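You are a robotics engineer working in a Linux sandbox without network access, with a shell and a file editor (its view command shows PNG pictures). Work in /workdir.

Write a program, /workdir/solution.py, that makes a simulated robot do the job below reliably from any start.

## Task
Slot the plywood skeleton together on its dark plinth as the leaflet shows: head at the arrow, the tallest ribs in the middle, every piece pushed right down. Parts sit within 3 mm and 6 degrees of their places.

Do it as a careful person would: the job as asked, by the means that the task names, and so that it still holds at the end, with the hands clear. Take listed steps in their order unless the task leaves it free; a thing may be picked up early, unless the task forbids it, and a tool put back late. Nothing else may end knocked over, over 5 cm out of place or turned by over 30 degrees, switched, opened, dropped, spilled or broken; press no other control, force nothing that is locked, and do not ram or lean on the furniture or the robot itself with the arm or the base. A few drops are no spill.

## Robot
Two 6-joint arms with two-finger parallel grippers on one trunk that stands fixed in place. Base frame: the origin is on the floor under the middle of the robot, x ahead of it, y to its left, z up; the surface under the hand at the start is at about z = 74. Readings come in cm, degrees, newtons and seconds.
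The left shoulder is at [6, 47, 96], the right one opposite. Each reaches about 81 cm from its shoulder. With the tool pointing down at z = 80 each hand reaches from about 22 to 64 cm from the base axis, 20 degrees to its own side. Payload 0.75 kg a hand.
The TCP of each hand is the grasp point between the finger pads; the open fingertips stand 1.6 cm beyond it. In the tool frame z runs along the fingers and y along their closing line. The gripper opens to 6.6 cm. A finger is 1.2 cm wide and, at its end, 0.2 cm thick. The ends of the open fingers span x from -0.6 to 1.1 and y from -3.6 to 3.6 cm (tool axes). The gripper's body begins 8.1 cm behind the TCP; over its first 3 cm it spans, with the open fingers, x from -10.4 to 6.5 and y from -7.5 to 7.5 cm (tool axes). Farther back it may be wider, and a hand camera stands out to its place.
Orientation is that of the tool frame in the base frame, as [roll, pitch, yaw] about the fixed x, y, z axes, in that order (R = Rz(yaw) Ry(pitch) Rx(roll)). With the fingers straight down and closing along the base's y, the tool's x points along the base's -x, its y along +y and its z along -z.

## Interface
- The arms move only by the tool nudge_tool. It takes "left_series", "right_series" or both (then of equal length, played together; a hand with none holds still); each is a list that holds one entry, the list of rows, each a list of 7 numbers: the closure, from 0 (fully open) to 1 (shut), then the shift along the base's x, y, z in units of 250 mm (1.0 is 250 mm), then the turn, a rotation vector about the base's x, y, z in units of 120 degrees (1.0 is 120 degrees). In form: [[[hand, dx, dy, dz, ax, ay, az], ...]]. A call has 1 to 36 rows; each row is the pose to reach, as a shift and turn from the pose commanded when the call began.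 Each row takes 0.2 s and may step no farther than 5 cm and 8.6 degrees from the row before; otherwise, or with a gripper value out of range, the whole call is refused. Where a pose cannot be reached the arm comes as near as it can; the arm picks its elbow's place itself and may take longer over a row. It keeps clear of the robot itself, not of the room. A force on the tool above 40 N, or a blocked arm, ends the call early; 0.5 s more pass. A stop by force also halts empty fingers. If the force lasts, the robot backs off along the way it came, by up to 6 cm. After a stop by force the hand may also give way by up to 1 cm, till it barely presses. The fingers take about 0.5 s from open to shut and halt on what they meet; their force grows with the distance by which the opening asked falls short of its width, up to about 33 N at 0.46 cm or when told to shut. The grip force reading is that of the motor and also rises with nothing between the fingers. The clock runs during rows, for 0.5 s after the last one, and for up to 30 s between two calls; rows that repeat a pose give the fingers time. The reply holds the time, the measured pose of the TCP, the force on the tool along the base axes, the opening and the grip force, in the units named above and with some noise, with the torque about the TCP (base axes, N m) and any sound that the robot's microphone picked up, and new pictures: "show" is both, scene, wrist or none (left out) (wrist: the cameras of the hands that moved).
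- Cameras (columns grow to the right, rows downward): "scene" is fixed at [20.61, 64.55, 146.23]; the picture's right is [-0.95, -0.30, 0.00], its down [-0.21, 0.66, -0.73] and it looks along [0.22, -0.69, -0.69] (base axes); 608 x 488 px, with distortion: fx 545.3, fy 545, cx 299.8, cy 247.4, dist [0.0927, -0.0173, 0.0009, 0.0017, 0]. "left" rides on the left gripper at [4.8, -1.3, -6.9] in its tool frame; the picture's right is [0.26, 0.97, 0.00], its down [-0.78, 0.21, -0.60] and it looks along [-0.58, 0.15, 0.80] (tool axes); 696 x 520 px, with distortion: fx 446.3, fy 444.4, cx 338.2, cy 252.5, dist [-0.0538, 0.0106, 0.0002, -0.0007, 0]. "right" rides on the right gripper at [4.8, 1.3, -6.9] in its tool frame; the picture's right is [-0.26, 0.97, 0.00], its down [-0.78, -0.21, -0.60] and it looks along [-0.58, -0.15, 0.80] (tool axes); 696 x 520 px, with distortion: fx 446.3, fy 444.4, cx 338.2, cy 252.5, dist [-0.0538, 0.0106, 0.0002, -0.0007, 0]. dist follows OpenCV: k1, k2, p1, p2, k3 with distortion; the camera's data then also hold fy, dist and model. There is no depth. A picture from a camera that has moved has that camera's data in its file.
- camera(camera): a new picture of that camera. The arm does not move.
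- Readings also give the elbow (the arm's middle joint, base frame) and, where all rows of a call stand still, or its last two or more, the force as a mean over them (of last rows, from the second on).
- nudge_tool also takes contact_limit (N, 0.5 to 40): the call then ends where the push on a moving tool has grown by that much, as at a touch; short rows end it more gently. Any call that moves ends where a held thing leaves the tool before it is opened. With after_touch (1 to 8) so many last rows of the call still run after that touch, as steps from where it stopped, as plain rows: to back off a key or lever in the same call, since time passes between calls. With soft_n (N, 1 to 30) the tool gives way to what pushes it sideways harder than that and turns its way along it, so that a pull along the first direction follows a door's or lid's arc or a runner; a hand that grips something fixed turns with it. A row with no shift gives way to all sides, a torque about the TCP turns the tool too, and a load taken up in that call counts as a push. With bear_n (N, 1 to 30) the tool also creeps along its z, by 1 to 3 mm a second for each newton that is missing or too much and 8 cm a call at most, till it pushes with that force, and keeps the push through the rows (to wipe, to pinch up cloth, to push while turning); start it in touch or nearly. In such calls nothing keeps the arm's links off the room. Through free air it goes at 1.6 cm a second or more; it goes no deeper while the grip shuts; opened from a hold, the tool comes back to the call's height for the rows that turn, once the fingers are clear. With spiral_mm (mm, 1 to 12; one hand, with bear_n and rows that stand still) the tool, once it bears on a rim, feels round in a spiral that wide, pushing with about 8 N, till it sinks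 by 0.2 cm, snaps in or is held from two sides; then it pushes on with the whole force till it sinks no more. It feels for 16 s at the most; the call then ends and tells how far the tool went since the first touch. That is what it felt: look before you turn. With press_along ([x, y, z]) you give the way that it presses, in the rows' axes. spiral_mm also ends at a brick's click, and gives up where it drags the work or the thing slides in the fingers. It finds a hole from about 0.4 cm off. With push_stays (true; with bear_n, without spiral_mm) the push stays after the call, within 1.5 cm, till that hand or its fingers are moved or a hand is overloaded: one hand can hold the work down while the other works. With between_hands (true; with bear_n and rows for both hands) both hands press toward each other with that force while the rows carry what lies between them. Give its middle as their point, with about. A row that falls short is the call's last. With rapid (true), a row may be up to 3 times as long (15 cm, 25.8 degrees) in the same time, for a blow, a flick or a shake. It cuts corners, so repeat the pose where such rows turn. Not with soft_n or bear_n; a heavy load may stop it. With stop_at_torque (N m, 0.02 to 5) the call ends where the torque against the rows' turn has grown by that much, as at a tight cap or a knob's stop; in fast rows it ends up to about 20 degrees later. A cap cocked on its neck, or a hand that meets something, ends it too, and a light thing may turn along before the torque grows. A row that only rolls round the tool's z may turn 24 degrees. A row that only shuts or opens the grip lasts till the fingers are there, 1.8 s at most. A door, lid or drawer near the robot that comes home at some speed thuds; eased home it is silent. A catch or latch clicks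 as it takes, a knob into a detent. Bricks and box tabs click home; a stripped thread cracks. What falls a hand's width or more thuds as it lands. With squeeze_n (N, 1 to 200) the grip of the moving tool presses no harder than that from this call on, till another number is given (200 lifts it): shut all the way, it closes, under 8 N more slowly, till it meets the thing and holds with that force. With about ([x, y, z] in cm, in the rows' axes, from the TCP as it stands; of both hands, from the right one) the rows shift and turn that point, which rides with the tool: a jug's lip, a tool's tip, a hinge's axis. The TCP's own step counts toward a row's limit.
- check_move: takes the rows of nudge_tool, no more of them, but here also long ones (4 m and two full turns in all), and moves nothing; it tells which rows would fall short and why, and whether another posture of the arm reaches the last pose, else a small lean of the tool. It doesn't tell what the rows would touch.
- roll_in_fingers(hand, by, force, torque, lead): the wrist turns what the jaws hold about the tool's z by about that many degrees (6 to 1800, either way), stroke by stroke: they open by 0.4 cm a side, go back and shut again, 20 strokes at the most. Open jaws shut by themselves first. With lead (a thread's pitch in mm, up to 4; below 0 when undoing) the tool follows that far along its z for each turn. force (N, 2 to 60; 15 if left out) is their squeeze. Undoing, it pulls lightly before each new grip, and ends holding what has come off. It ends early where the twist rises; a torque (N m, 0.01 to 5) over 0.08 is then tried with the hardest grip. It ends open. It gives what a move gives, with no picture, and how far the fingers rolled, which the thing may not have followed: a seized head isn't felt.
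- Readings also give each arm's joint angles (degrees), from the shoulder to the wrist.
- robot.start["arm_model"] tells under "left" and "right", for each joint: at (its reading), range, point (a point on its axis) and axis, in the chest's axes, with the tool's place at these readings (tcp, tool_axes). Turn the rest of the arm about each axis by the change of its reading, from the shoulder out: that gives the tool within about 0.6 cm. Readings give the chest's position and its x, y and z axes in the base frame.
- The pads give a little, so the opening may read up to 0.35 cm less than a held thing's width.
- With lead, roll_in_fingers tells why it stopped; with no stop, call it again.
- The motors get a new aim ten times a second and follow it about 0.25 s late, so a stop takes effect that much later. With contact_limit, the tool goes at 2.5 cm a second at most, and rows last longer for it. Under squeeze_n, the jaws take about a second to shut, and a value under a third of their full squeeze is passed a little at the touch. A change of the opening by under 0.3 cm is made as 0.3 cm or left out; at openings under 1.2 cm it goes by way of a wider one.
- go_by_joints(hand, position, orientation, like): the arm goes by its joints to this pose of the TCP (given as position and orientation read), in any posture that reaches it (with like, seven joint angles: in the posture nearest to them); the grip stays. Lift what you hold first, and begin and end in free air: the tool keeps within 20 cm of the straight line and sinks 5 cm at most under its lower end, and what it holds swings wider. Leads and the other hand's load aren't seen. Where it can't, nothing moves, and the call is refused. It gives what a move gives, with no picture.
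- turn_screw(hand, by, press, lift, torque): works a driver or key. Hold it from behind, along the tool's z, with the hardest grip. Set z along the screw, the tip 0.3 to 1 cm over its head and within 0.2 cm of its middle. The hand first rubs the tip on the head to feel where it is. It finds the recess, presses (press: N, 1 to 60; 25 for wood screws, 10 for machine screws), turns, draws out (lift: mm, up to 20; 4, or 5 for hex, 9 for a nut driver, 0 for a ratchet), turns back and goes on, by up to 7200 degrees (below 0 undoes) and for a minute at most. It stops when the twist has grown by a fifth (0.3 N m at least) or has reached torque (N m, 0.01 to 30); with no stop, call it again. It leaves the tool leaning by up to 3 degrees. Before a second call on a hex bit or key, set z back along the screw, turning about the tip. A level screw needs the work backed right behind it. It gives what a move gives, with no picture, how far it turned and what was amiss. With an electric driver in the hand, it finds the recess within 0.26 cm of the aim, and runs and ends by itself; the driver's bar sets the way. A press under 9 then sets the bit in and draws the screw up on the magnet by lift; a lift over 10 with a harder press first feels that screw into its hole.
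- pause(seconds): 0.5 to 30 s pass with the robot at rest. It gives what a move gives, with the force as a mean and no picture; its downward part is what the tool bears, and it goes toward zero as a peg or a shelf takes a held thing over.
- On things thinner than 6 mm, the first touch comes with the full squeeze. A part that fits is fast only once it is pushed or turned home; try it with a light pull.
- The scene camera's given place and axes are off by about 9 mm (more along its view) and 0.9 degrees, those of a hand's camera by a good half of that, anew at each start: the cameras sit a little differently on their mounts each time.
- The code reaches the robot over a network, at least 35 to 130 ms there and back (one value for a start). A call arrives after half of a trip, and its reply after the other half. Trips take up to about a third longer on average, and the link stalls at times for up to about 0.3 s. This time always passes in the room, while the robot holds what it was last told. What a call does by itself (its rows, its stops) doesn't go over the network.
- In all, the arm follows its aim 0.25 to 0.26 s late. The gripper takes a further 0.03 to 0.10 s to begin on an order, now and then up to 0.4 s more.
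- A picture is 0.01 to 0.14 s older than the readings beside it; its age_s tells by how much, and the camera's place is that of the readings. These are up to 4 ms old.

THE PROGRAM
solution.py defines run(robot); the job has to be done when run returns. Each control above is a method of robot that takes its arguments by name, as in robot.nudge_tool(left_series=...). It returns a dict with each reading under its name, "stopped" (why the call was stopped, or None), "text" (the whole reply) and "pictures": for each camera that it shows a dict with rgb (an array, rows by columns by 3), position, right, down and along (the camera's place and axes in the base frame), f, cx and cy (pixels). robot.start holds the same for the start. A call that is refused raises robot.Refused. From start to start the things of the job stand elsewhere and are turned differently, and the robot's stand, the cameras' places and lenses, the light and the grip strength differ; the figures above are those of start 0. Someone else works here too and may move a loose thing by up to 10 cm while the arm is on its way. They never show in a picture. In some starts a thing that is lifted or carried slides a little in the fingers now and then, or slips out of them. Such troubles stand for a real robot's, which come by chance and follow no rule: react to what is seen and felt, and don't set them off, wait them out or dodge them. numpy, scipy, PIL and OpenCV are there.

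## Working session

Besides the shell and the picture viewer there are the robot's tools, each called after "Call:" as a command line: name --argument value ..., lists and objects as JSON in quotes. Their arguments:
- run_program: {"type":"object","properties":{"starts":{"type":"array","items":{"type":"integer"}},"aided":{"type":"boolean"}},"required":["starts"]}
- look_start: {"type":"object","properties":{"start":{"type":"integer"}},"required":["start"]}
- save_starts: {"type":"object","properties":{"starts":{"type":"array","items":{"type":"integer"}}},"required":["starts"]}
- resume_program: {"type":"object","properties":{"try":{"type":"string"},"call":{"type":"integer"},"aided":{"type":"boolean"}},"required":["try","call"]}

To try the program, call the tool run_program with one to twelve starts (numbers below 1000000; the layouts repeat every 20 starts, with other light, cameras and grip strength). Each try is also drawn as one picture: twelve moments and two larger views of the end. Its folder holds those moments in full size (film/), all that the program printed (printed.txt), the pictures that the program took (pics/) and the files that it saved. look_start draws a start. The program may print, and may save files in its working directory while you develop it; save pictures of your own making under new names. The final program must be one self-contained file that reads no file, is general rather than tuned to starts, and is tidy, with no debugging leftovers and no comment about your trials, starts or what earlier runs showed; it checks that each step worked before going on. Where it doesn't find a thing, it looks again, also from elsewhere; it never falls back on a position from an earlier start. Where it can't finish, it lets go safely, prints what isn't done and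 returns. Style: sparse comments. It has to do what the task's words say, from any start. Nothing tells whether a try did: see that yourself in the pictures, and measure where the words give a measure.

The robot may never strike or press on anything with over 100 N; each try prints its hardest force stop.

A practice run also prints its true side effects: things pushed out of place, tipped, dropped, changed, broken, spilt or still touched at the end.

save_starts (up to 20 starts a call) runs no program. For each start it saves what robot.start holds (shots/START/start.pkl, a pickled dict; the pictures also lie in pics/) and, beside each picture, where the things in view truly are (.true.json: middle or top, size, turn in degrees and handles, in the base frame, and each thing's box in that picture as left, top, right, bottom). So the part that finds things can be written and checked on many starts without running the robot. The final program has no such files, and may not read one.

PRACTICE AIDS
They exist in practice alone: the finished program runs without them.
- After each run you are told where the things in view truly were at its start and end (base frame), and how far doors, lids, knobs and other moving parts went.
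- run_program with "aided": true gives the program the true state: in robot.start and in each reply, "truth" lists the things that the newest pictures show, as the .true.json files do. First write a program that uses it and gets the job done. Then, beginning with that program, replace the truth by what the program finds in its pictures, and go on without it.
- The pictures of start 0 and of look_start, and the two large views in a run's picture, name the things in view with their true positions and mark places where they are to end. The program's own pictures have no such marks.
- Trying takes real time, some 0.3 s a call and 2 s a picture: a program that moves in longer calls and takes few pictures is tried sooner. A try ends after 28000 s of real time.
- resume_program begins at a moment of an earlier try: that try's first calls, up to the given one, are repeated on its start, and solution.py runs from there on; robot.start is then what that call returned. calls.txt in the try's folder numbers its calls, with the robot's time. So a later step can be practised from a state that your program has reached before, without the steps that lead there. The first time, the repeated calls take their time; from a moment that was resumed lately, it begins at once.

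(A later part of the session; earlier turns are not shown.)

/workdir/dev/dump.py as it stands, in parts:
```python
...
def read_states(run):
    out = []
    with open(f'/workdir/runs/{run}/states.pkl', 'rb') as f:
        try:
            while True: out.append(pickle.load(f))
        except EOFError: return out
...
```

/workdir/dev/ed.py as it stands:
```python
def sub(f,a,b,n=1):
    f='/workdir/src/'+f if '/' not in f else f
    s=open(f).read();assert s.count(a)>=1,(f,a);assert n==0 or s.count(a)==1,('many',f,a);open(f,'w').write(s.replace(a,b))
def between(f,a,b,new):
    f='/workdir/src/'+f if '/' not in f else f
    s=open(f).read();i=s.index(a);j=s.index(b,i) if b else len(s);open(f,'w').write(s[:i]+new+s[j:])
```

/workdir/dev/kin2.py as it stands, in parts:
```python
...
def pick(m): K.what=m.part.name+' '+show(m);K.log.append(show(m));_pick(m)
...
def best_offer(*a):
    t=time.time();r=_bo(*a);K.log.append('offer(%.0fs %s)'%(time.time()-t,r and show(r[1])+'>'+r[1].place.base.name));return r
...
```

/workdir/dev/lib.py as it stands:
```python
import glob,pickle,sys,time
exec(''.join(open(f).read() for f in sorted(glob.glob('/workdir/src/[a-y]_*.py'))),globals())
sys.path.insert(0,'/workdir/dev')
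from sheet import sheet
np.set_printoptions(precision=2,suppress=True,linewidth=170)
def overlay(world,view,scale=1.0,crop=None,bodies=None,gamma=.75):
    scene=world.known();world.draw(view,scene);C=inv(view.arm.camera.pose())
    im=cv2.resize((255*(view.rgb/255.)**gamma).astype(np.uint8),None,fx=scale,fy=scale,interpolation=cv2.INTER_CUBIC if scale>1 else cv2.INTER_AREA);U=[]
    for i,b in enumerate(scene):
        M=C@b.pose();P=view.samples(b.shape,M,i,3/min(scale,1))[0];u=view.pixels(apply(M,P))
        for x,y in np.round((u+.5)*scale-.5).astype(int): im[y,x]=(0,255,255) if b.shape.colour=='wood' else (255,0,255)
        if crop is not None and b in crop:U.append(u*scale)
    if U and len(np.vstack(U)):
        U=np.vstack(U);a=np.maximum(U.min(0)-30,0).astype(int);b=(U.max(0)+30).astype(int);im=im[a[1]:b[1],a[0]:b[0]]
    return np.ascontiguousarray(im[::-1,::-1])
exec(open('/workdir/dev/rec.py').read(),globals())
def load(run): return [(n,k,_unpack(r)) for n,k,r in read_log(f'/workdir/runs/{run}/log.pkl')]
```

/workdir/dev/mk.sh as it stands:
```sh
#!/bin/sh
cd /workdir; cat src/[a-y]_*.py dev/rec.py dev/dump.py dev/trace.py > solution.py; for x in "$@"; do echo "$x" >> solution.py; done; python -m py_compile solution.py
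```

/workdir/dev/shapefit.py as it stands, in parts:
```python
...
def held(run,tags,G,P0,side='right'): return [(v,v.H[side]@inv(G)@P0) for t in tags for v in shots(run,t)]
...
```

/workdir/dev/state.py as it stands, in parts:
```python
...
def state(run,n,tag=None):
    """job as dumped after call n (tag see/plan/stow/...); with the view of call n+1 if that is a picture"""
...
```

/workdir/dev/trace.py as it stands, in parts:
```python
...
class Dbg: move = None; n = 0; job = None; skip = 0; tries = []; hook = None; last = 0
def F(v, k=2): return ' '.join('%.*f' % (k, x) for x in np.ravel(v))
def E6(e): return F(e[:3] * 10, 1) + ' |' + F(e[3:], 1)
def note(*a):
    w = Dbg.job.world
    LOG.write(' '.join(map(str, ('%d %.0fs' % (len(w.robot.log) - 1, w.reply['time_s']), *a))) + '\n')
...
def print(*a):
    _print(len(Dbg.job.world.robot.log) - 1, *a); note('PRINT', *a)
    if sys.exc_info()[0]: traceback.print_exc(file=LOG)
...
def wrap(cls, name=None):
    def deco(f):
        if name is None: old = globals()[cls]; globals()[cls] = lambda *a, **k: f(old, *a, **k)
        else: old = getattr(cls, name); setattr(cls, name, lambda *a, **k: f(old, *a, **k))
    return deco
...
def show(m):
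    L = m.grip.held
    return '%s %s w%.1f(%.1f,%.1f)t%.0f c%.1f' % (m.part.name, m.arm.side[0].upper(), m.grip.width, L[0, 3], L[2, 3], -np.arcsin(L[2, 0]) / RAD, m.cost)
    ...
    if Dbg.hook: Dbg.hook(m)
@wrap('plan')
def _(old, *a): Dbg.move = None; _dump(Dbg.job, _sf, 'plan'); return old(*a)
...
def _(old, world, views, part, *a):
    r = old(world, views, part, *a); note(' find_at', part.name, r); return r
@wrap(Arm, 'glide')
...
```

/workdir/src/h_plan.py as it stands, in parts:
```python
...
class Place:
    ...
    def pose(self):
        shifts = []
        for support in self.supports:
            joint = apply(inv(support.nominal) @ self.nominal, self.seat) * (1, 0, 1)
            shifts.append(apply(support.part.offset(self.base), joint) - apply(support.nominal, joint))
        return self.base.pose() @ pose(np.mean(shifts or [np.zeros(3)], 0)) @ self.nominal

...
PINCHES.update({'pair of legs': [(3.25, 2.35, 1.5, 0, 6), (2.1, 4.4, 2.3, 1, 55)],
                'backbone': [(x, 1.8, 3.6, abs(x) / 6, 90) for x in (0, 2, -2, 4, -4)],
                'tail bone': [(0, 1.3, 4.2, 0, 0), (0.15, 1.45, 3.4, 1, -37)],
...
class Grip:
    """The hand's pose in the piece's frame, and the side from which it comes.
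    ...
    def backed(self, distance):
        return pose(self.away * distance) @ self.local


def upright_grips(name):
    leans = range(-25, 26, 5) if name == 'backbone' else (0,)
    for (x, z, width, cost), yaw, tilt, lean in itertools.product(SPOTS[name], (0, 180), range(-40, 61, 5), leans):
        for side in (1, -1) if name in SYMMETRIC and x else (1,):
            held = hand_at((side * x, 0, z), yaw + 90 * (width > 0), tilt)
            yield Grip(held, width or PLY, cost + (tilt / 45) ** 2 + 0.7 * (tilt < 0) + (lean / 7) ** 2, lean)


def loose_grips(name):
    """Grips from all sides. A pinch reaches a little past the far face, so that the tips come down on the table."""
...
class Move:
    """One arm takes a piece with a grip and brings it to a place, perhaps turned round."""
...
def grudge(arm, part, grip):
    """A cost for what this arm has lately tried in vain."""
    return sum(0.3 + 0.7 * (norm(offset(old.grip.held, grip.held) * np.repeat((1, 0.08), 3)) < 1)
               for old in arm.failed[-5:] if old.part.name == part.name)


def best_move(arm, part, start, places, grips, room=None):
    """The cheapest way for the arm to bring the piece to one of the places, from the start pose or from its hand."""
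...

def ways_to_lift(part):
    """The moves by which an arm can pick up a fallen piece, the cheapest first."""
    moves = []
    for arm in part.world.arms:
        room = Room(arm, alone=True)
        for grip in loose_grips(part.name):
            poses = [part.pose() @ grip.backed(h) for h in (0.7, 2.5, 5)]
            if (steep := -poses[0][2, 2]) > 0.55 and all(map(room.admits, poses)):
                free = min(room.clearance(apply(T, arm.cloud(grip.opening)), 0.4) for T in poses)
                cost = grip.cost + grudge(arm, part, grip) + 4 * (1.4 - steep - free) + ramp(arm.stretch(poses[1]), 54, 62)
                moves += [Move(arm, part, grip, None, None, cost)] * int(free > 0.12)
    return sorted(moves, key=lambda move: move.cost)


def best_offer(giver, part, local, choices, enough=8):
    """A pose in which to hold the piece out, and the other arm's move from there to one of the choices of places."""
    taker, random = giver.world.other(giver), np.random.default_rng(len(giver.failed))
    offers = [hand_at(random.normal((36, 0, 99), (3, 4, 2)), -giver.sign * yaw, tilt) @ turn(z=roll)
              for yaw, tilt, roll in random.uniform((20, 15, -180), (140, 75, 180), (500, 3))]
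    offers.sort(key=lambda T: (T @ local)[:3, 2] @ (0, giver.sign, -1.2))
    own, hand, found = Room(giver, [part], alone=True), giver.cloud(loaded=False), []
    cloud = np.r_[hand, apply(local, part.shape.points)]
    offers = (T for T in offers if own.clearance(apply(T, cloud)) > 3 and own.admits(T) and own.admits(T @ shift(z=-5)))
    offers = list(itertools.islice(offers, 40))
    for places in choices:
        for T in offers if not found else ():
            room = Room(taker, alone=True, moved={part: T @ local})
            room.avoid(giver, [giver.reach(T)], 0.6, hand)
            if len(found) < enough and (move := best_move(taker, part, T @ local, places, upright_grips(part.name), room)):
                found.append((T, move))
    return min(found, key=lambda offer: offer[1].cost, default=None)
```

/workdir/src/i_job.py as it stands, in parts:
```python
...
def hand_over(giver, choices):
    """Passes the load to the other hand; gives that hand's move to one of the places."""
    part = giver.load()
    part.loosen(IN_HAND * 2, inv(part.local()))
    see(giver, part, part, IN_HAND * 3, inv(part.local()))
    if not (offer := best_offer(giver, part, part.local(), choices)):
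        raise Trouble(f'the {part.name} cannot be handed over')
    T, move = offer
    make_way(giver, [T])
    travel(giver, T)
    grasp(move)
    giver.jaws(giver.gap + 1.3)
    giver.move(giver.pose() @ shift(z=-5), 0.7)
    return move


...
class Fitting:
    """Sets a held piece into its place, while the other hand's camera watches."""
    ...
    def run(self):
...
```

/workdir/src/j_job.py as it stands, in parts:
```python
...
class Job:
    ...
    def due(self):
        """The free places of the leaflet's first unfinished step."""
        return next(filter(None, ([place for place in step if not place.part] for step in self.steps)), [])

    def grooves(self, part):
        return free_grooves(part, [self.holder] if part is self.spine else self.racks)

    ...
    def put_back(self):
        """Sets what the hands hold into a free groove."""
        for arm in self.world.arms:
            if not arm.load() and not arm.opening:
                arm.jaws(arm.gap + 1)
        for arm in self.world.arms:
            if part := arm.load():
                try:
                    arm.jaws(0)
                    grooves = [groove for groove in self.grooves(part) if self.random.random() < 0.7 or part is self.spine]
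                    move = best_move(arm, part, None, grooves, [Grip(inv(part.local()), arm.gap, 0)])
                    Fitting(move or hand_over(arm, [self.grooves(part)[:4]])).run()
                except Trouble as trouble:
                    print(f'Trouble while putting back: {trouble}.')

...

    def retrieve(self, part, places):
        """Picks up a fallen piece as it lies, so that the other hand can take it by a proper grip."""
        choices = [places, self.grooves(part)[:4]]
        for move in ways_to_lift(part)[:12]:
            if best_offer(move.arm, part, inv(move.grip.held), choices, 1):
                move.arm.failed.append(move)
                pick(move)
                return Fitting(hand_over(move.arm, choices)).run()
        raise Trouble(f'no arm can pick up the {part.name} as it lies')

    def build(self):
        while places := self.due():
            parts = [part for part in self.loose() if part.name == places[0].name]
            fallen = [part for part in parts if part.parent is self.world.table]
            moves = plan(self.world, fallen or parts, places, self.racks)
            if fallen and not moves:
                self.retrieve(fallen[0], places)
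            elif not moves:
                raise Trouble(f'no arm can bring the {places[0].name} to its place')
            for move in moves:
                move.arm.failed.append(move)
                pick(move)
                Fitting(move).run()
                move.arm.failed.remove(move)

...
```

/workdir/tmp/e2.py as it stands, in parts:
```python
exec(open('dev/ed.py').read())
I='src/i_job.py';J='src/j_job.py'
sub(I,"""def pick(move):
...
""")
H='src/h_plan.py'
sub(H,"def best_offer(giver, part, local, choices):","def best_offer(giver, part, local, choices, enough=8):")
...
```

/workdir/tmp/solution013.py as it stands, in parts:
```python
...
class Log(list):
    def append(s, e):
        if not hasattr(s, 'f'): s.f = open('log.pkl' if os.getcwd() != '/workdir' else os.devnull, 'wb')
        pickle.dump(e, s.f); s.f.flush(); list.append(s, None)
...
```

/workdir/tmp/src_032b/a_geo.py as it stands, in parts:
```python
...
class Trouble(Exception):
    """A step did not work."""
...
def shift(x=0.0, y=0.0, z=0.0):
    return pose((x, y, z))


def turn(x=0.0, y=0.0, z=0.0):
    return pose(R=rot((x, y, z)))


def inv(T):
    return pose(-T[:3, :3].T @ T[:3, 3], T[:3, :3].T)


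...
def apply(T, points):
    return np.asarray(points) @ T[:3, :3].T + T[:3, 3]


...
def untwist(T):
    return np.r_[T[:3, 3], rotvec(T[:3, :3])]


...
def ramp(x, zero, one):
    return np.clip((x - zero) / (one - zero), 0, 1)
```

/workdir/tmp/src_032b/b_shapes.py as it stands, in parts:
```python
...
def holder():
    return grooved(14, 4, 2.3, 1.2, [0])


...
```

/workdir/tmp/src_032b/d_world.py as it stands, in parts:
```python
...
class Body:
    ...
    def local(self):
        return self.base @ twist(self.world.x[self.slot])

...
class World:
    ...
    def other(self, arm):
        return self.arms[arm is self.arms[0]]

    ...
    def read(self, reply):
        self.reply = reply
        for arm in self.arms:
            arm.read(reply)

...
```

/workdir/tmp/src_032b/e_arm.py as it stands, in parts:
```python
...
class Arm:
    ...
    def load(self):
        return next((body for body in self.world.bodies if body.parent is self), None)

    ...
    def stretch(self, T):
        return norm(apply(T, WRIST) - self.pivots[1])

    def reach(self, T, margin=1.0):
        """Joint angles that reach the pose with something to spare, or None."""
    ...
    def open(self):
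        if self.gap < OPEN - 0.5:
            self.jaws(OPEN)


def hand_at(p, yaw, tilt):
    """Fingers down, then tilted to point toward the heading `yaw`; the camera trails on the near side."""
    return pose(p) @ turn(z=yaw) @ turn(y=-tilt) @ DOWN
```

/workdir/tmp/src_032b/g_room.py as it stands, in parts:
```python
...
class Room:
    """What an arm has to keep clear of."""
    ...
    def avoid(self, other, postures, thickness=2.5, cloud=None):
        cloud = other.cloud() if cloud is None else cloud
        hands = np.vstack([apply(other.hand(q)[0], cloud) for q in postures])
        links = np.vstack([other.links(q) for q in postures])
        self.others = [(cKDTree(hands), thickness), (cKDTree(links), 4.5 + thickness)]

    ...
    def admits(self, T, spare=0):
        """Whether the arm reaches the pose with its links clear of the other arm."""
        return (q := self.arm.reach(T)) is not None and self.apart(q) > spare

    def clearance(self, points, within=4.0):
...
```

```bash
cd /workdir; cat > tmp/e3.py <<'EOF'
exec(open('dev/ed.py').read())
H='src/h_plan.py';I='src/i_job.py';J='src/j_job.py'
s=open(H).read()
s=s[:s.index("def ways_to_lift(part):")]+'''def best_offer(giver, part, local, choices, enough=8):
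    """A pose in which to hold the piece out, and the other arm's move from there to one of the lists of places."""
    taker, random = giver.world.other(giver), np.random.default_rng(len(giver.failed))
    offers = [hand_at(random.normal((36, 0, 99), (3, 4, 2)), -giver.sign * yaw, tilt) @ turn(z=roll)
              for yaw, tilt, roll in random.uniform((20, 15, -180), (140, 75, 180), (500, 3))]
    offers.sort(key=lambda T: (T @ local)[:3, 2] @ (0, giver.sign, -1.2))
    own, hand, found = Room(giver, [part], alone=True), giver.cloud(loaded=False), []
    cloud = np.r_[hand, apply(local, part.shape.points)]
    offers = (T for T in offers if own.clearance(apply(T, cloud)) > 3 and own.admits(T) and own.admits(T @ shift(z=-5)))
    for i, T in zip(range(5 * enough), offers):
        room = Room(taker, alone=True, moved={part: T @ local})
        room.avoid(giver, [giver.reach(T)], 0.4, hand)
        for detour, places in enumerate(choices):
            if move := best_move(taker, part, T @ local, places, upright_grips(part.name), room):
                move.cost += 2 * detour
                found.append((T, move))
        if len(found) >= enough * len(choices):
            break
    return min(found, key=lambda offer: offer[1].cost, default=None)


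def best_lift(part, choices):
    """The cheapest way to pick up a fallen piece as it lies, such that it can be handed over."""
    moves, best = [], (99, None)
    for arm in part.world.arms:
        room = Room(arm, alone=True)
        for grip in loose_grips(part.name):
            poses = [part.pose() @ grip.backed(h) for h in (0.7, 2.5, 5)]
            if (steep := -poses[0][2, 2]) > 0.55 and all(map(room.admits, poses)):
                free = min(room.clearance(apply(T, arm.cloud(grip.opening)), 0.4) for T in poses)
                cost = grip.cost + grudge(arm, part, grip) + 4 * (1.4 - steep - free) + ramp(arm.stretch(poses[1]), 54, 62)
                moves += [Move(arm, part, grip, None, None, cost)] if free > 0.12 else []
    for move in sorted(moves, key=lambda move: move.cost)[:16]:
        if move.cost < best[0] and (offer := best_offer(move.arm, part, inv(move.grip.held), choices, 2)):
            best = min(best, (move.cost + 0.3 * offer[1].cost, move), key=lambda item: item[0])
    return best[1]
'''
s=s.replace("    for i, T in zip(range(5 * enough), offers):","    for T in itertools.islice(offers, 5 * enough):")
open(H,'w').write(s)
between(J,"    def retrieve(self","    def build(self):",'''    def retrieve(self, part, places):
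        choices = [places, self.grooves(part)[:4]]
        if not (move := best_lift(part, choices)):
            raise Trouble(f'no arm can pick up the {part.name} as it lies')
        move.arm.failed.append(move)
        pick(move)
        Fitting(hand_over(move.arm, choices)).run()

''')
EOF
python tmp/e3.py
(timeout 570 python dev/kin2.py $(seq 0 11) > tmp/k1.txt 2>&1 &  timeout 570 python dev/kin2.py $(seq 12 23) > tmp/k2.txt 2>&1; wait); cat tmp/k1.txt tmp/k2.txt | sed -E 's/(offer\([0-9]+s [^ ]*\) )+([LR][ef])/.. \2/'
```

```text
0 pair of legs flat [56. 15.] 4s ok low -1.56 .. Le(3.2,2.4)t84=0.1 offer(1s Rf(0.0,4.2)t0=0.1>plinth)
1 backbone flat [ 57. -32.] 56s ok low -0.99 .. Re(0.0,1.8)t0=0.1 offer(12s Lf(2.0,2.0)t30=1.1>plinth)
2 tallest rib flat [55. 25.] 6s ok low -1.73 .. Le(0.0,6.4)t-90=-0.0 offer(2s Re(0.0,8.9)t30=0.9>plinth)
3 tall rib flat [34. 27.] 7s ok low -0.91 .. Le(0.0,6.4)t-90=-0.0 offer(2s Re(0.0,8.9)t25=1.3>plinth)
4 short rib flat [ 60. -16.] 2s FAIL low 9.00 
    !! no arm can pick up the short rib as it lies @ tall rib Le(0.0,6.4)t-90=-0.0 <build/retrieve>
    
5 shortest rib flat [ 42. -21.] 16s ok low -1.47 .. Re(0.0,1.8)t75=0.4 offer(2s Lf(1.5,3.6)t25=1.9>plinth)
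6 tail bone flat [47. 10.] 10s FAIL low 1.00 .. Le(0.1,1.4)t-50=1.1 offer(7s None) 
    !! the tail bone cannot be handed over @ tail bone Le(0.1,1.4)t-50=1.1 <build/retrieve/hand_over>
    
7 neck crosspiece flat [38. 26.] 14s ok low -1.27 .. Le(0.0,1.7)t-90=0.0 offer(5s Rf(1.5,1.2)t15=3.4>rack) Rf(1.5,1.2)t0=0.8 Lf(1.5,1.2)t0=0.9
8 skull half flat [ 56. -23.] 14s ok low -1.80 .. Re(1.1,1.8)t0=-0.0 offer(4s Lf(2.9,1.9)t60=5.0>plinth)
9 skull half flat [52.  3.] 16s ok low -0.93 .. Le(1.1,1.8)t0=0.7 offer(3s Rf(2.9,1.9)t15=3.8>rack) Lf(1.3,2.0)t35=2.5
10 pair of legs flat [54. 21.] 4s ok low -1.55 .. Le(3.2,2.4)t-84=-0.0 offer(1s Rf(0.0,4.2)t0=0.1>plinth)
11 tail bone flat [ 48. -30.] 12s ok low -0.64 .. Re(0.0,1.3)t-90=-0.0 offer(3s Lf(0.0,3.1)t0=2.2>rack) Rf(0.0,3.1)t5=2.4
12 pair of legs flat [ 58. -24.] 4s ok low -1.56 .. Re(3.2,2.4)t-84=-0.0 offer(1s Lf(0.0,4.2)t0=0.2>plinth)
13 backbone flat [ 58. -28.] 42s ok low -0.78 .. Re(0.0,1.8)t0=0.3 offer(7s Lf(4.0,2.0)t10=1.1>plinth)
14 tallest rib flat [52. 19.] 6s ok low -1.64 .. Le(0.0,6.4)t-90=0.0 offer(2s Re(0.0,8.9)t25=0.5>plinth)
15 tall rib flat [60.  7.] 2s FAIL low 9.00 
    !! no arm can pick up the tall rib as it lies @ tallest rib Le(0.0,6.4)t-90=0.0 <build/retrieve>
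    
16 short rib flat [51. 33.] 20s FAIL low 1.00 .. Le(0.0,6.4)t-90=-0.0 offer(16s None) 
    !! the short rib cannot be handed over @ short rib Le(0.0,6.4)t-90=-0.0 <build/retrieve/hand_over>
    
17 shortest rib flat [ 42. -21.] 16s ok low -1.46 .. Re(0.0,1.8)t-90=0.3 offer(3s Lf(1.5,3.6)t25=1.9>plinth)
18 tail bone flat [52. 21.] 11s FAIL low 0.39 .. Le(0.1,1.4)t53=1.2 offer(7s None) 
    !! the tail bone cannot be handed over @ tail bone Le(0.1,1.4)t53=1.2 <build/retrieve/hand_over>
    
19 neck crosspiece flat [42. 28.] 21s ok low -0.73 .. Le(0.0,1.7)t-75=0.1 offer(6s Rf(1.5,1.2)t0=3.0>rack) Lf(1.5,1.2)t0=1.0
20 skull half flat [ 57. -23.] 12s ok low -1.56 .. Re(1.1,1.8)t0=0.1 offer(2s Lf(2.9,1.9)t25=2.6>plinth)
21 skull half flat [40. 26.] 18s ok low -1.65 .. Le(1.1,1.8)t0=-0.0 offer(4s Rf(0.9,2.0)t25=5.4>plinth)
22 pair of legs flat [60. 14.] 4s ok low -1.56 .. Le(3.2,2.4)t-74=0.8 offer(1s Rf(0.0,4.2)t5=0.2>plinth)
23 tail bone flat [59. 23.] 14s ok low -0.24 .. Le(0.0,1.3)t-75=0.1 offer(4s Rf(0.0,3.1)t0=2.2>rack) Rf(0.0,3.1)t5=2.4
```

```bash
cd /workdir; cat > tmp/e4.py <<'EOF'
exec(open('dev/ed.py').read())
H='src/h_plan.py';I='src/i_job.py';J='src/j_job.py'
sub(H,"def best_offer(giver, part, local, choices, enough=8):","def best_offer(giver, part, grip, choices, enough=8):")
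sub(H,"taker, random = giver.world.other(giver), np.random.default_rng(len(giver.failed))","taker, local, random = giver.world.other(giver), inv(grip.held), np.random.default_rng(len(giver.failed))")
sub(H,"giver.cloud(loaded=False), []","giver.cloud(grip.width, False), []")
sub(H,"best_offer(move.arm, part, inv(move.grip.held), choices, 2)","best_offer(move.arm, part, move.grip, choices, 2)")
sub(I,"best_offer(giver, part, part.local(), choices)","best_offer(giver, part, present_grip(giver), choices)")
sub(J,"[Grip(inv(part.local()), arm.gap, 0)]","[present_grip(arm)]")
sub(H,"def upright_grips(name):","""def present_grip(arm):
    return Grip(inv(arm.load().local()), arm.gap, 0)


def upright_grips(name):""")
EOF
python tmp/e4.py
(timeout 570 python dev/kin2.py 5 6 16 18 $(seq 24 35) > tmp/k1.txt 2>&1 &  timeout 570 python dev/kin2.py $(seq 36 47) > tmp/k2.txt 2>&1; wait); cat tmp/k1.txt tmp/k2.txt | sed -E 's/(offer\([0-9]+s [^ ]*\) )+([LR][ef])/.. \2/'
```

```text
5 shortest rib flat [ 42. -21.] 27s ok low -1.47 .. Re(0.0,1.8)t75=0.4 offer(3s Lf(1.5,3.6)t25=1.9>plinth)
6 tail bone flat [47. 10.] 11s ok low -0.65 .. Le(0.1,1.4)t-50=1.7 offer(3s Rf(0.0,3.1)t0=1.4>plinth)
16 short rib flat [51. 33.] 32s ok low -1.17 .. Le(0.0,1.8)t-90=0.3 offer(2s Re(0.0,6.4)t10=0.1>plinth)
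18 tail bone flat [52. 21.] 24s ok low -0.66 .. Le(0.1,1.4)t-50=1.4 offer(4s Rf(0.0,3.1)t0=1.3>plinth)
24 pair of legs flat [ 35. -26.] 4s ok low -1.56 .. Re(3.2,2.4)t-84=-0.0 offer(1s Lf(0.0,4.2)t0=0.1>plinth)
25 backbone flat [48. 29.] 33s ok low -0.97 .. Le(0.0,1.8)t0=-0.0 offer(11s Rf(4.0,2.0)t10=0.6>plinth)
26 tallest rib flat [ 53. -23.] 8s ok low -1.71 .. Re(0.0,6.4)t75=0.2 offer(2s Le(0.0,8.9)t35=1.0>plinth)
27 tall rib flat [50. 23.] 10s ok low -0.87 .. Le(0.0,6.4)t-90=-0.0 offer(2s Re(0.0,8.9)t20=1.1>plinth)
28 short rib flat [ 46. -13.] 29s ok low -1.18 .. Re(0.0,1.8)t-90=0.3 offer(2s Le(0.0,6.4)t10=0.3>plinth)
29 shortest rib flat [47. 20.] 30s ok low -1.49 .. Le(0.0,1.8)t90=0.3 offer(4s Rf(1.5,3.6)t25=1.8>plinth)
30 tail bone flat [39. -4.] 12s ok low -0.67 .. Re(0.1,1.4)t50=1.8 offer(4s Lf(0.0,3.1)t30=3.6>rack) Rf(0.0,3.1)t0=1.1 Rf(0.0,3.1)t0=1.7
31 neck crosspiece flat [41.  8.] 14s FAIL low 9.00 offer(3s None) offer(3s None) offer(2s None) offer(3s None) 
    !! no arm can pick up the neck crosspiece as it lies @ tail bone Rf(0.0,3.1)t0=1.7 <build/retrieve>
    
32 skull half flat [ 50. -14.] 9s ok low -1.10 .. Re(1.1,1.8)t-0=0.1 offer(2s Lf(2.9,1.9)t20=1.8>plinth)
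33 skull half flat [ 43. -15.] 22s ok low -1.64 .. Re(1.1,1.8)t-0=0.0 offer(9s Lf(2.9,1.9)t30=3.6>plinth)
34 pair of legs flat [51. 15.] 5s ok low -1.55 .. Le(3.2,2.4)t-84=-0.0 offer(1s Rf(0.0,4.2)t0=0.1>plinth)
35 tail bone flat [52. 10.] 13s ok low -0.17 .. Le(0.0,1.3)t-75=0.6 offer(3s Rf(0.0,3.1)t0=1.4>plinth)
36 pair of legs down [48. 29.] 2s ok low 0.65 Lf(0.0,4.2)t10=0.2
37 backbone down [ 55. -22.] 3s ok low 1.00 Rf(2.0,2.0)t10=1.5
38 tallest rib down [ 50. -27.] 9s ok low -1.71 .. Re(0.0,1.8)t-0=0.3 offer(2s Le(0.0,8.9)t25=1.4>plinth)
39 tall rib down [ 32. -15.] 9s ok low -1.68 .. Re(0.0,1.8)t-0=0.3 offer(2s Le(0.0,7.1)t20=0.9>plinth)
40 short rib down [45. 17.] 2s ok low 0.74 Le(0.0,6.4)t40=1.4
41 shortest rib down [ 59. -25.] 14s ok low -1.45 .. Re(0.0,1.8)t-15=0.4 offer(5s Lf(1.5,3.6)t25=2.4>plinth)
42 tail bone down [53. 15.] 18s ok low -0.66 .. Le(0.0,1.3)t15=0.3 offer(2s Rf(0.0,3.1)t0=1.1>plinth)
43 neck crosspiece down [50. 22.] 2s ok low 1.00 Lf(1.5,1.2)t10=0.6
44 skull half down [ 50. -29.] 3s ok low 1.00 Rf(1.3,2.0)t0=0.2 Lf(1.3,2.0)t5=0.7
45 skull half down [55. 20.] 17s ok low -0.63 .. Lf(1.3,2.0)t15=0.1 offer(4s Rf(0.3,2.7)t0=3.2>rack) Lf(1.3,2.0)t10=1.1
46 pair of legs down [42. 29.] 11s ok low -1.57 .. Lf(0.0,4.2)t-0=-0.0 offer(2s Rf(1.8,4.2)t5=1.3>plinth)
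47 tail bone down [47. 28.] 37s ok low -0.66 .. Le(0.0,1.3)t-15=0.1 offer(5s Rf(0.0,3.1)t0=1.8>plinth)
```

```bash
cd /workdir; cat tmp/x_legs.py; python - <<'EOF'
exec(open('dev/state.py').read())
print([(s['n'],s['tag']) for s in read_states('032_start83') if s['tag']!='see'][:14])
EOF
cat > tmp/e5.py <<'EOF'
exec(open('dev/ed.py').read())
T='dev/trace.py'
sub(T,"@wrap('plan')","""@wrap('hand_over')
def _(old, giver, choices):
    Dbg.move = None; note('HANDOVER'); m = old(giver, choices); note(' took', show(m), 'gap %.2f' % m.arm.gap, E6(untwist(m.part.local() @ m.grip.held))); return m
@wrap('find_stray')
def _(old, world, views, part, *a):
    r = old(world, views, part, *a); T = part.pose(); note(' find_stray', part.name, r, F(apply(T, (0, 0, part.shape.height / 2))) + ' n ' + F(T[:3, 1]) + ' up ' + F(T[:3, 2]) if r else ''); return r
@wrap('plan')""")
EOF
python tmp/e5.py; sed -i "s/    r = old(world, views, part, \*a); note(' find_at', part.name, r); return r/    r = old(world, views, part, *a); r and note(' find_at', part.name, r); return r/" dev/trace.py
```

```text
def _mortise(self, variant):
    def glide(*stations):
        c = self.place.pose()[:3, 3]
        self.arm.follow([about(c, turn(z=yaw)) @ self.hand(self.lead + z, y, lean) for y, z, lean, yaw in stations])
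    glide(*((y, z, LEAN, 0) for y, z in ((-0.28, 0.1), (-0.26, -0.15), (-0.1, -0.3), (0.15, -0.4), (0.4, -0.45))))
    push = 0.4
    while (error := self.look())[1] < -0.07 and error[2] > self.lead - 0.25 and push < 1:
        push += 0.3
        glide((push, -0.45, LEAN, 0))
    sweep = (0.6, 1.2, 0.8, 0.4, 0, -0.4, -0.8, -1.2, -0.8, -0.4, 0)
    end = [(0.6 * push, -0.75, 0, 0), (0.2 * push, -0.9, 0, 0)]
    if variant == 0:
        glide(*((push * k, z, lean, 0) for k, z, lean in ((1, -0.5, 8), (0.9, -0.55, 6), (0.8, -0.6, 4), (0.7, -0.7, 2), (0.5, -0.8, 0), (0.2, -0.9, 0))))
    elif variant == 1:
        glide(*((push, -0.5, lean, yaw) for lean, yaw in zip(np.linspace(9, 3, 11), sweep)), (push, -0.6, 0, 0), *end)
    else:
        glide(*((push, -0.5, lean, 0.8 * np.sin(lean * np.pi / 1.6)) for lean in np.arange(8, 0, -0.4)), *end)
    mid = error
    e = self.look()
    _print('v%d' % variant, E6(error), ' > ', E6(e))
def _test(self):
    self.arm.hold(self.part, self.part.local() @ self.move.flip); Dbg.move = self.move; Dbg.tries.append(['p', 0])
    self.arrive(); self.sight()
    for k in range(21):
        self.hover(); _mortise(self, k % 3); self.withdraw()
    raise KeyboardInterrupt
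Fitting.run = _test
_r2 = run
def run(robot):
    try: _r2(robot)
    except KeyboardInterrupt: pass
[(0, 'stow'), (0, 'stock'), (22, 'check'), (40, 'name'), (40, 'stow'), (40, 'plan'), (66, 'plan'), (92, 'plan'), (101, 'stow'), (102, 'stock'), (125, 'check'), (143, 'name'), (143, 'stow'), (143, 'stock')]
```

```bash
cd /workdir; cat > dev/x_stop.py <<'EOF'
@wrap('plan')
def _(old, *a):
    if sum(bool(p.part) for p in Dbg.job.places) >= STOP: raise KeyboardInterrupt
    return old(*a)
_r2 = run
def run(robot):
    try: _r2(robot)
    except KeyboardInterrupt: pass
EOF
dev/mk.sh "RESUME=('032_start83',102);STOP=3" "$(cat dev/x_stop.py)"
```

```text
(no output)
```

Call:
resume_program --try "032_start83" --call 102

```text
start 83: the program ran to its end; ended at 1435 s after 403 calls; force stops 0; side effects: none; picture: runs/033_start83/film.png
truly, at the start (base frame, cm): dark plinth middle [41.6, 5.8, 74.7], turned -86.0 degrees; pair of legs middle [28.4, 14.2, 78.0], turned -88.0 degrees; pair of legs middle [26.5, -3.1, 78.0], turned -90.0 degrees; backbone middle [58.0, 7.8, 77.0], turned -99.0 degrees; shortest rib middle [27.7, 32.2, 78.0], turned -88.0 degrees; short rib middle [26.4, -17.5, 78.9], turned -90.0 degrees; tall rib middle [28.1, 21.4, 79.8], turned -88.0 degrees; tallest rib middle [27.4, 39.4, 80.7], turned -88.0 degrees; tallest rib middle [26.4, -10.3, 80.7], turned -90.0 degrees; tall rib middle [26.4, -21.1, 79.8], turned -90.0 degrees; short rib middle [28.0, 25.0, 78.9], turned -88.0 degrees; shortest rib middle [28.2, 17.8, 78.0], turned -88.0 degrees; tail bone middle [27.6, 35.8, 76.5], turned -88.0 degrees; tail bone middle [26.4, -13.9, 76.5], turned -90.0 degrees; neck crosspiece middle [26.5, -6.7, 75.9],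 turned -90.0 degrees; skull half middle [27.8, 28.6, 76.3], turned 2.0 degrees
truly, at the end (base frame, cm): dark plinth middle [41.6, 5.8, 74.7], turned -87.0 degrees; pair of legs middle [41.1, 14.8, 78.0], turned -87.0 degrees; pair of legs middle [42.1, -3.1, 78.0], turned -87.0 degrees; backbone middle [53.3, 8.6, 74.3], turned -104.0 degrees; shortest rib middle [27.7, 32.2, 78.0], turned -88.0 degrees; short rib middle [26.4, -17.5, 78.9], turned -90.0 degrees; tall rib middle [28.1, 21.4, 79.8], turned -88.0 degrees; tallest rib middle [27.4, 39.4, 80.7], turned -88.0 degrees; tallest rib middle [26.4, -10.3, 80.7], turned -90.0 degrees; tall rib middle [26.4, -21.1, 79.8], turned -90.0 degrees; short rib middle [28.0, 25.0, 78.9], turned -88.0 degrees; shortest rib middle [28.2, 17.8, 78.0], turned -88.0 degrees; tail bone middle [27.6, 35.8, 76.5], turned -88.0 degrees; tail bone middle [26.4, -13.9, 76.5], turned -90.0 degrees; neck crosspiece middle [26.5, -6.7, 75.9], turned -90.0 degrees; skull half middle [27.8, 28.6, 76.3], turned 2.0 degrees
144 Trouble: no arm can pick up the backbone as it lies.
184 Trouble: no arm can pick up the backbone as it lies.
224 Trouble: no arm can pick up the backbone as it lies.
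264 Trouble: no arm can pick up the backbone as it lies.
304 Trouble: no arm can pick up the backbone as it lies.
344 Trouble: no arm can pick up the backbone as it lies.
384 Trouble: no arm can pick up the backbone as it lies.
424 Trouble: no arm can pick up the backbone as it lies.
464 Trouble: no arm can pick up the backbone as it lies.
504 Trouble: no arm can pick up the backbone as it lies.
505 Not done: the backbone is not in its place; the tallest rib is not in its place; the tallest rib is not in its place; the tall rib is not in its place; the tall rib is not in its place; the short rib is not in its place; the short rib is not in its place; the shortest rib is not in its place; the shortest rib is not in its place; the tail bone is not in its place; the tail bone is not in its place; the neck crosspiece is not in its place; the skull half is not in its place; the skull half is not in its place.
real 1440 cpu 874
```

```bash
cd /workdir; grep -E "find_stray|PRINT" runs/033_start83/trace.txt | head -12; ls runs/033_start83/film | tail -3
```

```text
144 321s  find_stray backbone False 
144 321s  find_stray backbone True 52.76 9.73 74.37 n -0.00 0.00 1.00 up -0.97 0.24 -0.00
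144 321s PRINT Trouble: no arm can pick up the backbone as it lies.
184 441s  find_stray backbone True 52.76 9.72 74.28 n -0.02 0.00 1.00 up -0.97 0.24 -0.02
184 441s PRINT Trouble: no arm can pick up the backbone as it lies.
224 563s  find_stray backbone True 52.80 9.73 74.33 n -0.01 0.00 1.00 up -0.97 0.24 -0.02
224 563s PRINT Trouble: no arm can pick up the backbone as it lies.
264 682s  find_stray backbone False 
264 682s  find_stray backbone True 52.74 9.72 74.34 n -0.01 0.00 1.00 up -0.97 0.24 -0.01
264 682s PRINT Trouble: no arm can pick up the backbone as it lies.
304 802s  find_stray backbone False 
304 802s  find_stray backbone True 52.76 9.74 74.36 n -0.02 0.00 1.00 up -0.97 0.24 -0.02
09_1136s.png
10_1265s.png
11_1435s.png
```

View /workdir/runs/033_start83/film.png

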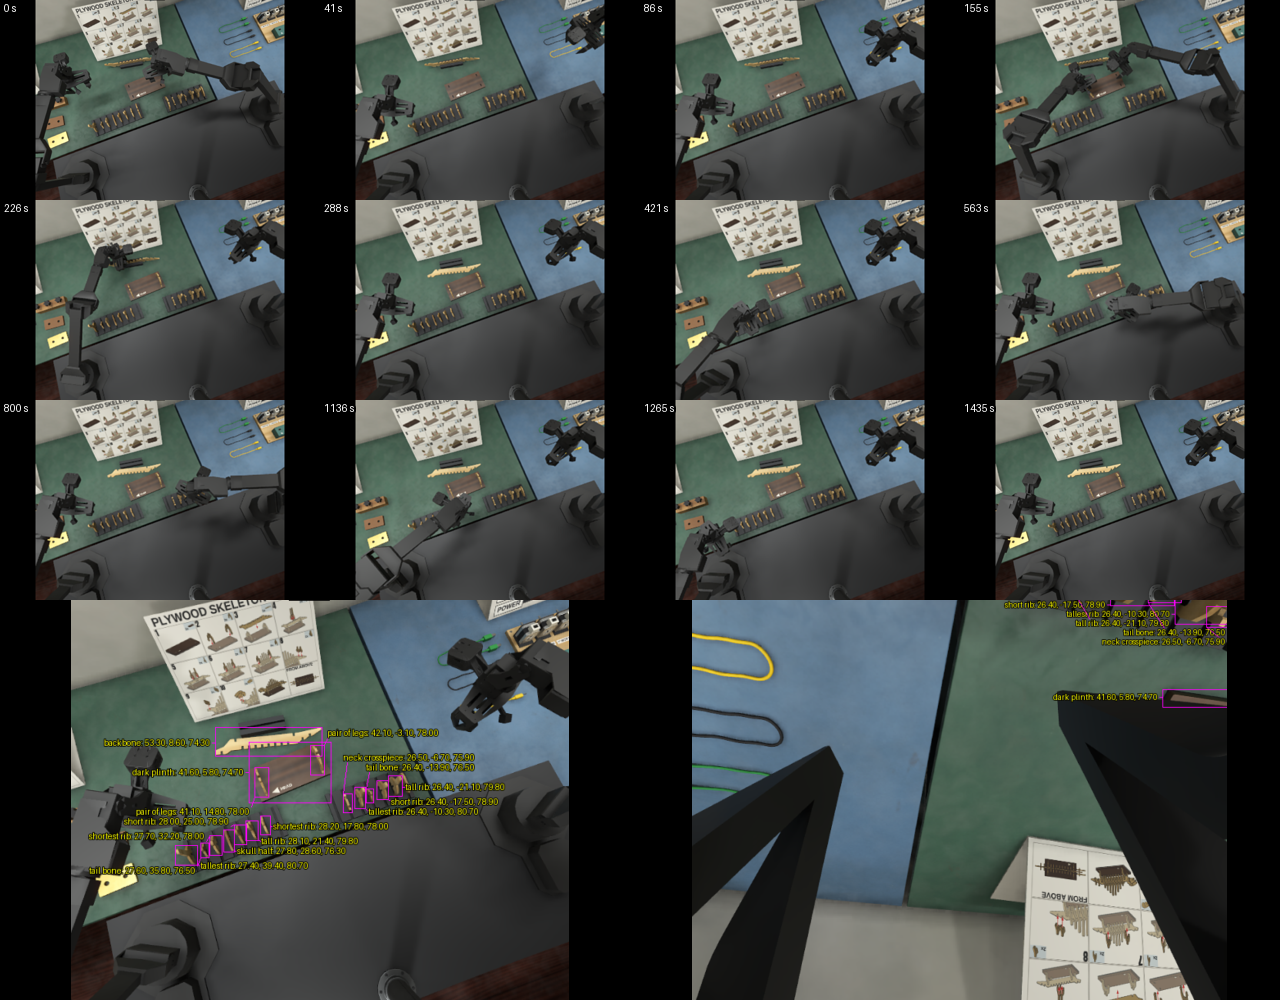

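```bash
cd /workdir; cat dev/state.py; cat > tmp/t1.py <<'EOF'
exec(open('dev/state.py').read())
S=[(s['n'],s['tag']) for s in read_states('033_start83') if s['tag']=='plan'];print(S[:3])
job,_=state('033_start83',S[0][0],'plan');w=job.world;part=job.spine
print(inv(job.holder.pose())@part.pose())
for arm in w.arms:
    room=Room(arm,alone=True)
    for grip in loose_grips('backbone'):
        poses=[part.pose()@grip.backed(h) for h in (.7,2.5,5)]
        if -poses[0][2,2]>.55 and grip.width>1 and arm.stretch(poses[0])<61:
            print(arm.side,grip.held[:3,3],poses[0][:3,2],poses[0][:3,0].round(1),'%.1f'%arm.stretch(poses[2]),[room.admits(T) for T in poses],np.array([room.clearance(apply(T,arm.cloud(grip.opening)),.4) for T in poses]))
EOF
python tmp/t1.py | head -70
```

```text
exec(open('/workdir/dev/lib.py').read(),globals())
exec(open('/workdir/dev/dump.py').read(),globals())
_cache={}
def state(run,n,tag=None):
    """job as dumped after call n (tag see/plan/stow/...); with the view of call n+1 if that is a picture"""
    if run not in _cache: _cache[run]=read_log(f'/workdir/runs/{run}/log.pkl'),read_states(run)
    log,S=_cache[run];S=[s for s in S if s['n']<=n and tag in (None,s['tag'])][-1];n=S['n']
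    class Rb: start=_unpack(log[0][2])
    job=Job(Rb);w=job.world;job.log=log;job.n=n
    _restore(job,S,next(e[2] for e in log[n::-1] if 'left_position' in e[2]))
    if n+1<len(log) and log[n+1][0]=='camera':
        side=log[n+1][1]['camera'];return job,w.look(w.arms[side=='right'],_unpack(log[n+1][2])['pictures'][side])
    return job,None
def views_of(job,a,b):
    """the pictures of calls a..b"""
    w=job.world;out=[];now=w.reply
    for i in range(a,min(b+1,len(job.log))):
        if job.log[i][0]=='camera':
            w.read(next(e[2] for e in job.log[i::-1] if 'left_position' in e[2]));side=job.log[i][1]['camera']
            out.append(w.look(w.arms[side=='right'],_unpack(job.log[i][2])['pictures'][side]));out[-1].n=i
    w.read(now);return out
[(144, 'plan'), (184, 'plan'), (224, 'plan')]
[[ 1.   -0.   -0.1  -0.01]
 [-0.1  -0.   -1.   -2.89]
 [ 0.    1.   -0.    0.28]
 [ 0.    0.    0.    1.  ]]
left [ 0.   -0.55  1.8 ] [ 0. -0. -1.] [ 0.2  1.  -0. ] 60.5 [False, False, False] [-0.47  0.2   0.4 ]
left [ 0.   -0.42  1.8 ] [-0.06 -0.25 -0.97] [ 0.2  0.9 -0.3] 57.9 [np.True_, np.True_, np.True_] [-0.51  0.14  0.4 ]
left [ 0.  -0.3  1.8] [-0.12 -0.49 -0.87] [ 0.2  0.8 -0.5] 56.1 [np.True_, np.True_, np.True_] [-0.69 -0.09  0.4 ]
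left [ 0.  -0.2  1.8] [-0.17 -0.69 -0.71] [ 0.2  0.7 -0.7] 55.2 [np.True_, np.True_, np.True_] [-0.75 -0.37  0.4 ]
left [ 0.  -0.2  1.8] [-0.17 -0.69 -0.71] [-0.2 -0.7  0.7] 55.1 [np.True_, np.True_, np.True_] [-0.81 -0.38  0.4 ]
left [ 0.  -0.3  1.8] [-0.12 -0.49 -0.87] [-0.2 -0.8  0.5] 55.9 [np.True_, np.True_, np.True_] [-0.76 -0.11  0.4 ]
left [ 0.   -0.42  1.8 ] [-0.06 -0.25 -0.97] [-0.2 -0.9  0.3] 57.6 [np.True_, np.True_, np.True_] [-0.63  0.14  0.4 ]
left [ 0.   -0.55  1.8 ] [ 0. -0. -1.] [-0.2 -1.   0. ] 60.2 [False, False, False] [-0.58  0.2   0.4 ]
left [ 2.   -0.42  1.8 ] [-0.06 -0.25 -0.97] [ 0.2  0.9 -0.3] 58.6 [np.True_, np.True_, np.True_] [-0.37  0.23  0.4 ]
left [ 2.  -0.3  1.8] [-0.12 -0.49 -0.87] [ 0.2  0.8 -0.5] 56.5 [np.True_, np.True_, np.True_] [-0.66 -0.08  0.4 ]
left [ 2.  -0.2  1.8] [-0.17 -0.69 -0.71] [ 0.2  0.7 -0.7] 55.5 [np.True_, np.True_, np.True_] [-0.73 -0.22  0.4 ]
left [ 2.  -0.2  1.8] [-0.17 -0.69 -0.71] [-0.2 -0.7  0.7] 55.4 [np.True_, np.True_, np.True_] [-0.77 -0.32  0.4 ]
left [ 2.  -0.3  1.8] [-0.12 -0.49 -0.87] [-0.2 -0.8  0.5] 56.3 [np.True_, np.True_, np.True_] [-0.68 -0.1   0.4 ]
left [ 2.   -0.42  1.8 ] [-0.06 -0.25 -0.97] [-0.2 -0.9  0.3] 58.3 [np.True_, np.True_, np.True_] [-0.44  0.22  0.4 ]
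left [ 2.   -0.55  1.8 ] [ 0. -0. -1.] [-0.2 -1.   0. ] 61.0 [False, False, False] [-0.38  0.35  0.4 ]
left [-2.   -0.55  1.8 ] [ 0. -0. -1.] [ 0.2  1.  -0. ] 59.7 [False, False, False] [-0.66  0.    0.4 ]
left [-2.   -0.42  1.8 ] [-0.06 -0.25 -0.97] [ 0.2  0.9 -0.3] 57.3 [np.True_, np.True_, np.True_] [-0.71 -0.06  0.4 ]
left [-2.  -0.3  1.8] [-0.12 -0.49 -0.87] [ 0.2  0.8 -0.5] 55.6 [np.True_, np.True_, np.True_] [-0.74 -0.11  0.4 ]
left [-2.  -0.2  1.8] [-0.17 -0.69 -0.71] [ 0.2  0.7 -0.7] 55.0 [np.True_, np.True_, np.True_] [-0.77 -0.57  0.4 ]
left [-2.  -0.2  1.8] [-0.17 -0.69 -0.71] [-0.2 -0.7  0.7] 55.0 [np.True_, np.True_, np.True_] [-0.8  -0.57  0.4 ]
left [-2.  -0.3  1.8] [-0.12 -0.49 -0.87] [-0.2 -0.8  0.5] 55.5 [np.True_, np.True_, np.True_] [-0.77 -0.11  0.4 ]
left [-2.   -0.42  1.8 ] [-0.06 -0.25 -0.97] [-0.2 -0.9  0.3] 57.1 [np.True_, np.True_, np.True_] [-0.8  -0.06  0.4 ]
left [-2.   -0.55  1.8 ] [ 0. -0. -1.] [-0.2 -1.   0. ] 59.4 [False, np.True_, False] [-0.68  0.01  0.4 ]
left [ 4.   -0.42  1.8 ] [-0.06 -0.25 -0.97] [ 0.2  0.9 -0.3] 59.3 [False, False, False] [-0.37  0.27  0.4 ]
left [ 4.  -0.3  1.8] [-0.12 -0.49 -0.87] [ 0.2  0.8 -0.5] 57.1 [np.True_, np.True_, np.True_] [-0.46  0.07  0.4 ]
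left [ 4.  -0.2  1.8] [-0.17 -0.69 -0.71] [ 0.2  0.7 -0.7] 55.8 [np.True_, np.True_, np.True_] [-0.79 -0.21  0.4 ]
left [ 4.  -0.2  1.8] [-0.17 -0.69 -0.71] [-0.2 -0.7  0.7] 55.7 [np.True_, np.True_, np.True_] [-0.79 -0.31  0.4 ]
left [ 4.  -0.3  1.8] [-0.12 -0.49 -0.87] [-0.2 -0.8  0.5] 56.9 [np.True_, np.True_, np.True_] [-0.48  0.07  0.4 ]
left [ 4.   -0.42  1.8 ] [-0.06 -0.25 -0.97] [-0.2 -0.9  0.3] 59.0 [False, np.True_, np.True_] [-0.44  0.26  0.4 ]
left [-4.   -0.55  1.8 ] [ 0. -0. -1.] [ 0.2  1.  -0. ] 58.9 [np.True_, np.True_, np.True_] [-0.77 -0.07  0.4 ]
left [-4.   -0.42  1.8 ] [-0.06 -0.25 -0.97] [ 0.2  0.9 -0.3] 56.7 [np.True_, np.True_, np.True_] [-0.74 -0.16  0.4 ]
left [-4.  -0.3  1.8] [-0.12 -0.49 -0.87] [ 0.2  0.8 -0.5] 55.3 [np.True_, np.True_, np.True_] [-0.78 -0.31  0.4 ]
left [-4.  -0.2  1.8] [-0.17 -0.69 -0.71] [ 0.2  0.7 -0.7] 54.8 [np.True_, np.True_, np.True_] [-0.81 -0.57  0.4 ]
left [-4.  -0.2  1.8] [-0.17 -0.69 -0.71] [-0.2 -0.7  0.7] 54.8 [np.True_, np.True_, np.True_] [-0.81 -0.6   0.4 ]
left [-4.  -0.3  1.8] [-0.12 -0.49 -0.87] [-0.2 -0.8  0.5] 55.2 [np.True_, np.True_, np.True_] [-0.78 -0.31  0.4 ]
left [-4.   -0.42  1.8 ] [-0.06 -0.25 -0.97] [-0.2 -0.9  0.3] 56.5 [np.True_, np.True_, np.True_] [-0.74 -0.15  0.4 ]
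left [-4.   -0.55  1.8 ] [ 0. -0. -1.] [-0.2 -1.   0. ] 58.6 [np.True_, np.True_, np.True_] [-0.76 -0.07  0.4 ]
left [-4.   -0.42  1.8 ] [ 0.06  0.25 -0.97] [-0.2 -0.9 -0.3] 61.4 [False, False, False] [-0.68 -0.05  0.4 ]
right [ 0.  -0.2  1.8] [ 0.17  0.69 -0.71] [0.2 0.7 0.7] 57.4 [False, False, np.True_] [-0.77 -0.16  0.4 ]
right [ 0.  -0.2  1.8] [ 0.17  0.69 -0.71] [-0.2 -0.7 -0.7] 57.8 [False, False, np.True_] [-0.66 -0.1   0.4 ]
right [ 2.  -0.2  1.8] [ 0.17  0.69 -0.71] [0.2 0.7 0.7] 55.7 [False, np.True_, np.True_] [-0.69 -0.05 -0.07]
right [ 2.  -0.2  1.8] [ 0.17  0.69 -0.71] [-0.2 -0.7 -0.7] 56.2 [False, np.True_, np.True_] [-0.55  0.09  0.4 ]
right [ 4.  -0.2  1.8] [ 0.17  0.69 -0.71] [0.2 0.7 0.7] 54.1 [np.True_, np.True_, np.True_] [-0.28 -0.2   0.08]
right [ 4.  -0.3  1.8] [ 0.12  0.48 -0.87] [0.2 0.8 0.5] 58.5 [False, False, np.True_] [-0.25  0.4   0.4 ]
right [ 4.  -0.3  1.8] [ 0.12  0.48 -0.87] [-0.2 -0.8 -0.5] 59.0 [False, False, np.True_] [-0.23  0.4   0.4 ]
right [ 4.  -0.2  1.8] [ 0.17  0.69 -0.71] [-0.2 -0.7 -0.7] 54.5 [np.True_, np.True_, np.True_] [-0.29  0.31  0.4 ]
```

```bash
cd /workdir; sed -i "s/for x in (0, 2, -2, 4, -4)\],/for x in range(-8, 9, 2)],/" src/h_plan.py; cat >> tmp/t1.py <<'EOF'
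t=time.time();m=best_lift(part,[job.due(),job.grooves(part)]);print('LIFT',m and (m.arm.side,m.grip.held[:3,3],(part.pose()@m.grip.held)[:3,2],m.cost),time.time()-t)
EOF
python tmp/t1.py | tail -1; V=1 python dev/strays.py 033_start83:102 033_start83:230 2>&1 | cut -c1-200
```

```text
LIFT ('left', array([-8.  , -0.42,  1.8 ]), array([-0.06, -0.25, -0.97]), np.float64(1.433252062609411)) 30.20775270462036
   clump 700 [51.76  7.09  0.6 ] [ 5.2 28.   2. ]
   clump 470 [42.33 50.27 14.09] [10.  12.4  5.6]
   clump 175 [21.96 46.86 16.25] [4.  3.6 2.4]
   clump 408 [33.74 51.37 16.63] [6.8 7.6 2.8]
   clump 3015 [47.57 54.41  2.44] [ 5.6 12.4  6.8]
   clump 216 [26.14 52.87  7.73] [2.  7.2 4. ]
   clump 1184 [28.18 57.14  1.8 ] [5.6 6.4 4.8]
       [23.82 50.52 83.11] [ 0.05 -0.85 -0.53] [-0.93  0.16 -0.33] [112. 135.]
       [23.94 50.39 83.32] [ 0.05 -0.85 -0.53] [-0.93  0.16 -0.34] [128. 133.]
   clump 127 [ 44.68 -51.79  12.89] [ 2.  16.   4.4]
       [ 55.53 -57.44  86.32] [ 0.05 -0.05  1.  ] [0.04 1.   0.05] [4. 5.]
       [ 55.53 -57.44  86.32] [ 0.05 -0.05  1.  ] [0.04 1.   0.05] [4. 5.]
033_start83 backbone 18 found False 63.9s
   clump 691 [51.66  6.57  0.59] [ 4.8 26.8  2. ]
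   clump 328 [42.85 50.85 13.92] [ 8.4 10.   4.4]
   clump 278 [22.61 46.83 16.47] [3.6 5.6 2.8]
   clump 91 [32.75 51.05 16.66] [4.  6.4 2.8]
   clump 3359 [47.41 54.33  2.71] [ 6.8 12.4  8. ]
   clump 154 [26.61 52.01  8.41] [2.  5.2 2.8]
   clump 1199 [28.26 57.11  1.74] [5.2 6.4 4.4]
   clump 133 [ 29.88 -54.37  14.65] [ 4.8 10.   6. ]
033_start83 backbone 18 found False 66.1s
Traceback (most recent call last):
  File "/workdir/dev/strays.py", line 28, in <module>
    sheet(ims,'/workdir/tmp/a.png',6,.8)
    ~~~~~^^^^^^^^^^^^^^^^^^^^^^^^^^^^^^^
  File "/workdir/dev/sheet.py", line 10, in sheet
    h=max(i.shape[0] for i in ims);w=max(i.shape[1] for i in ims)
ValueError: max() iterable argument is empty
```

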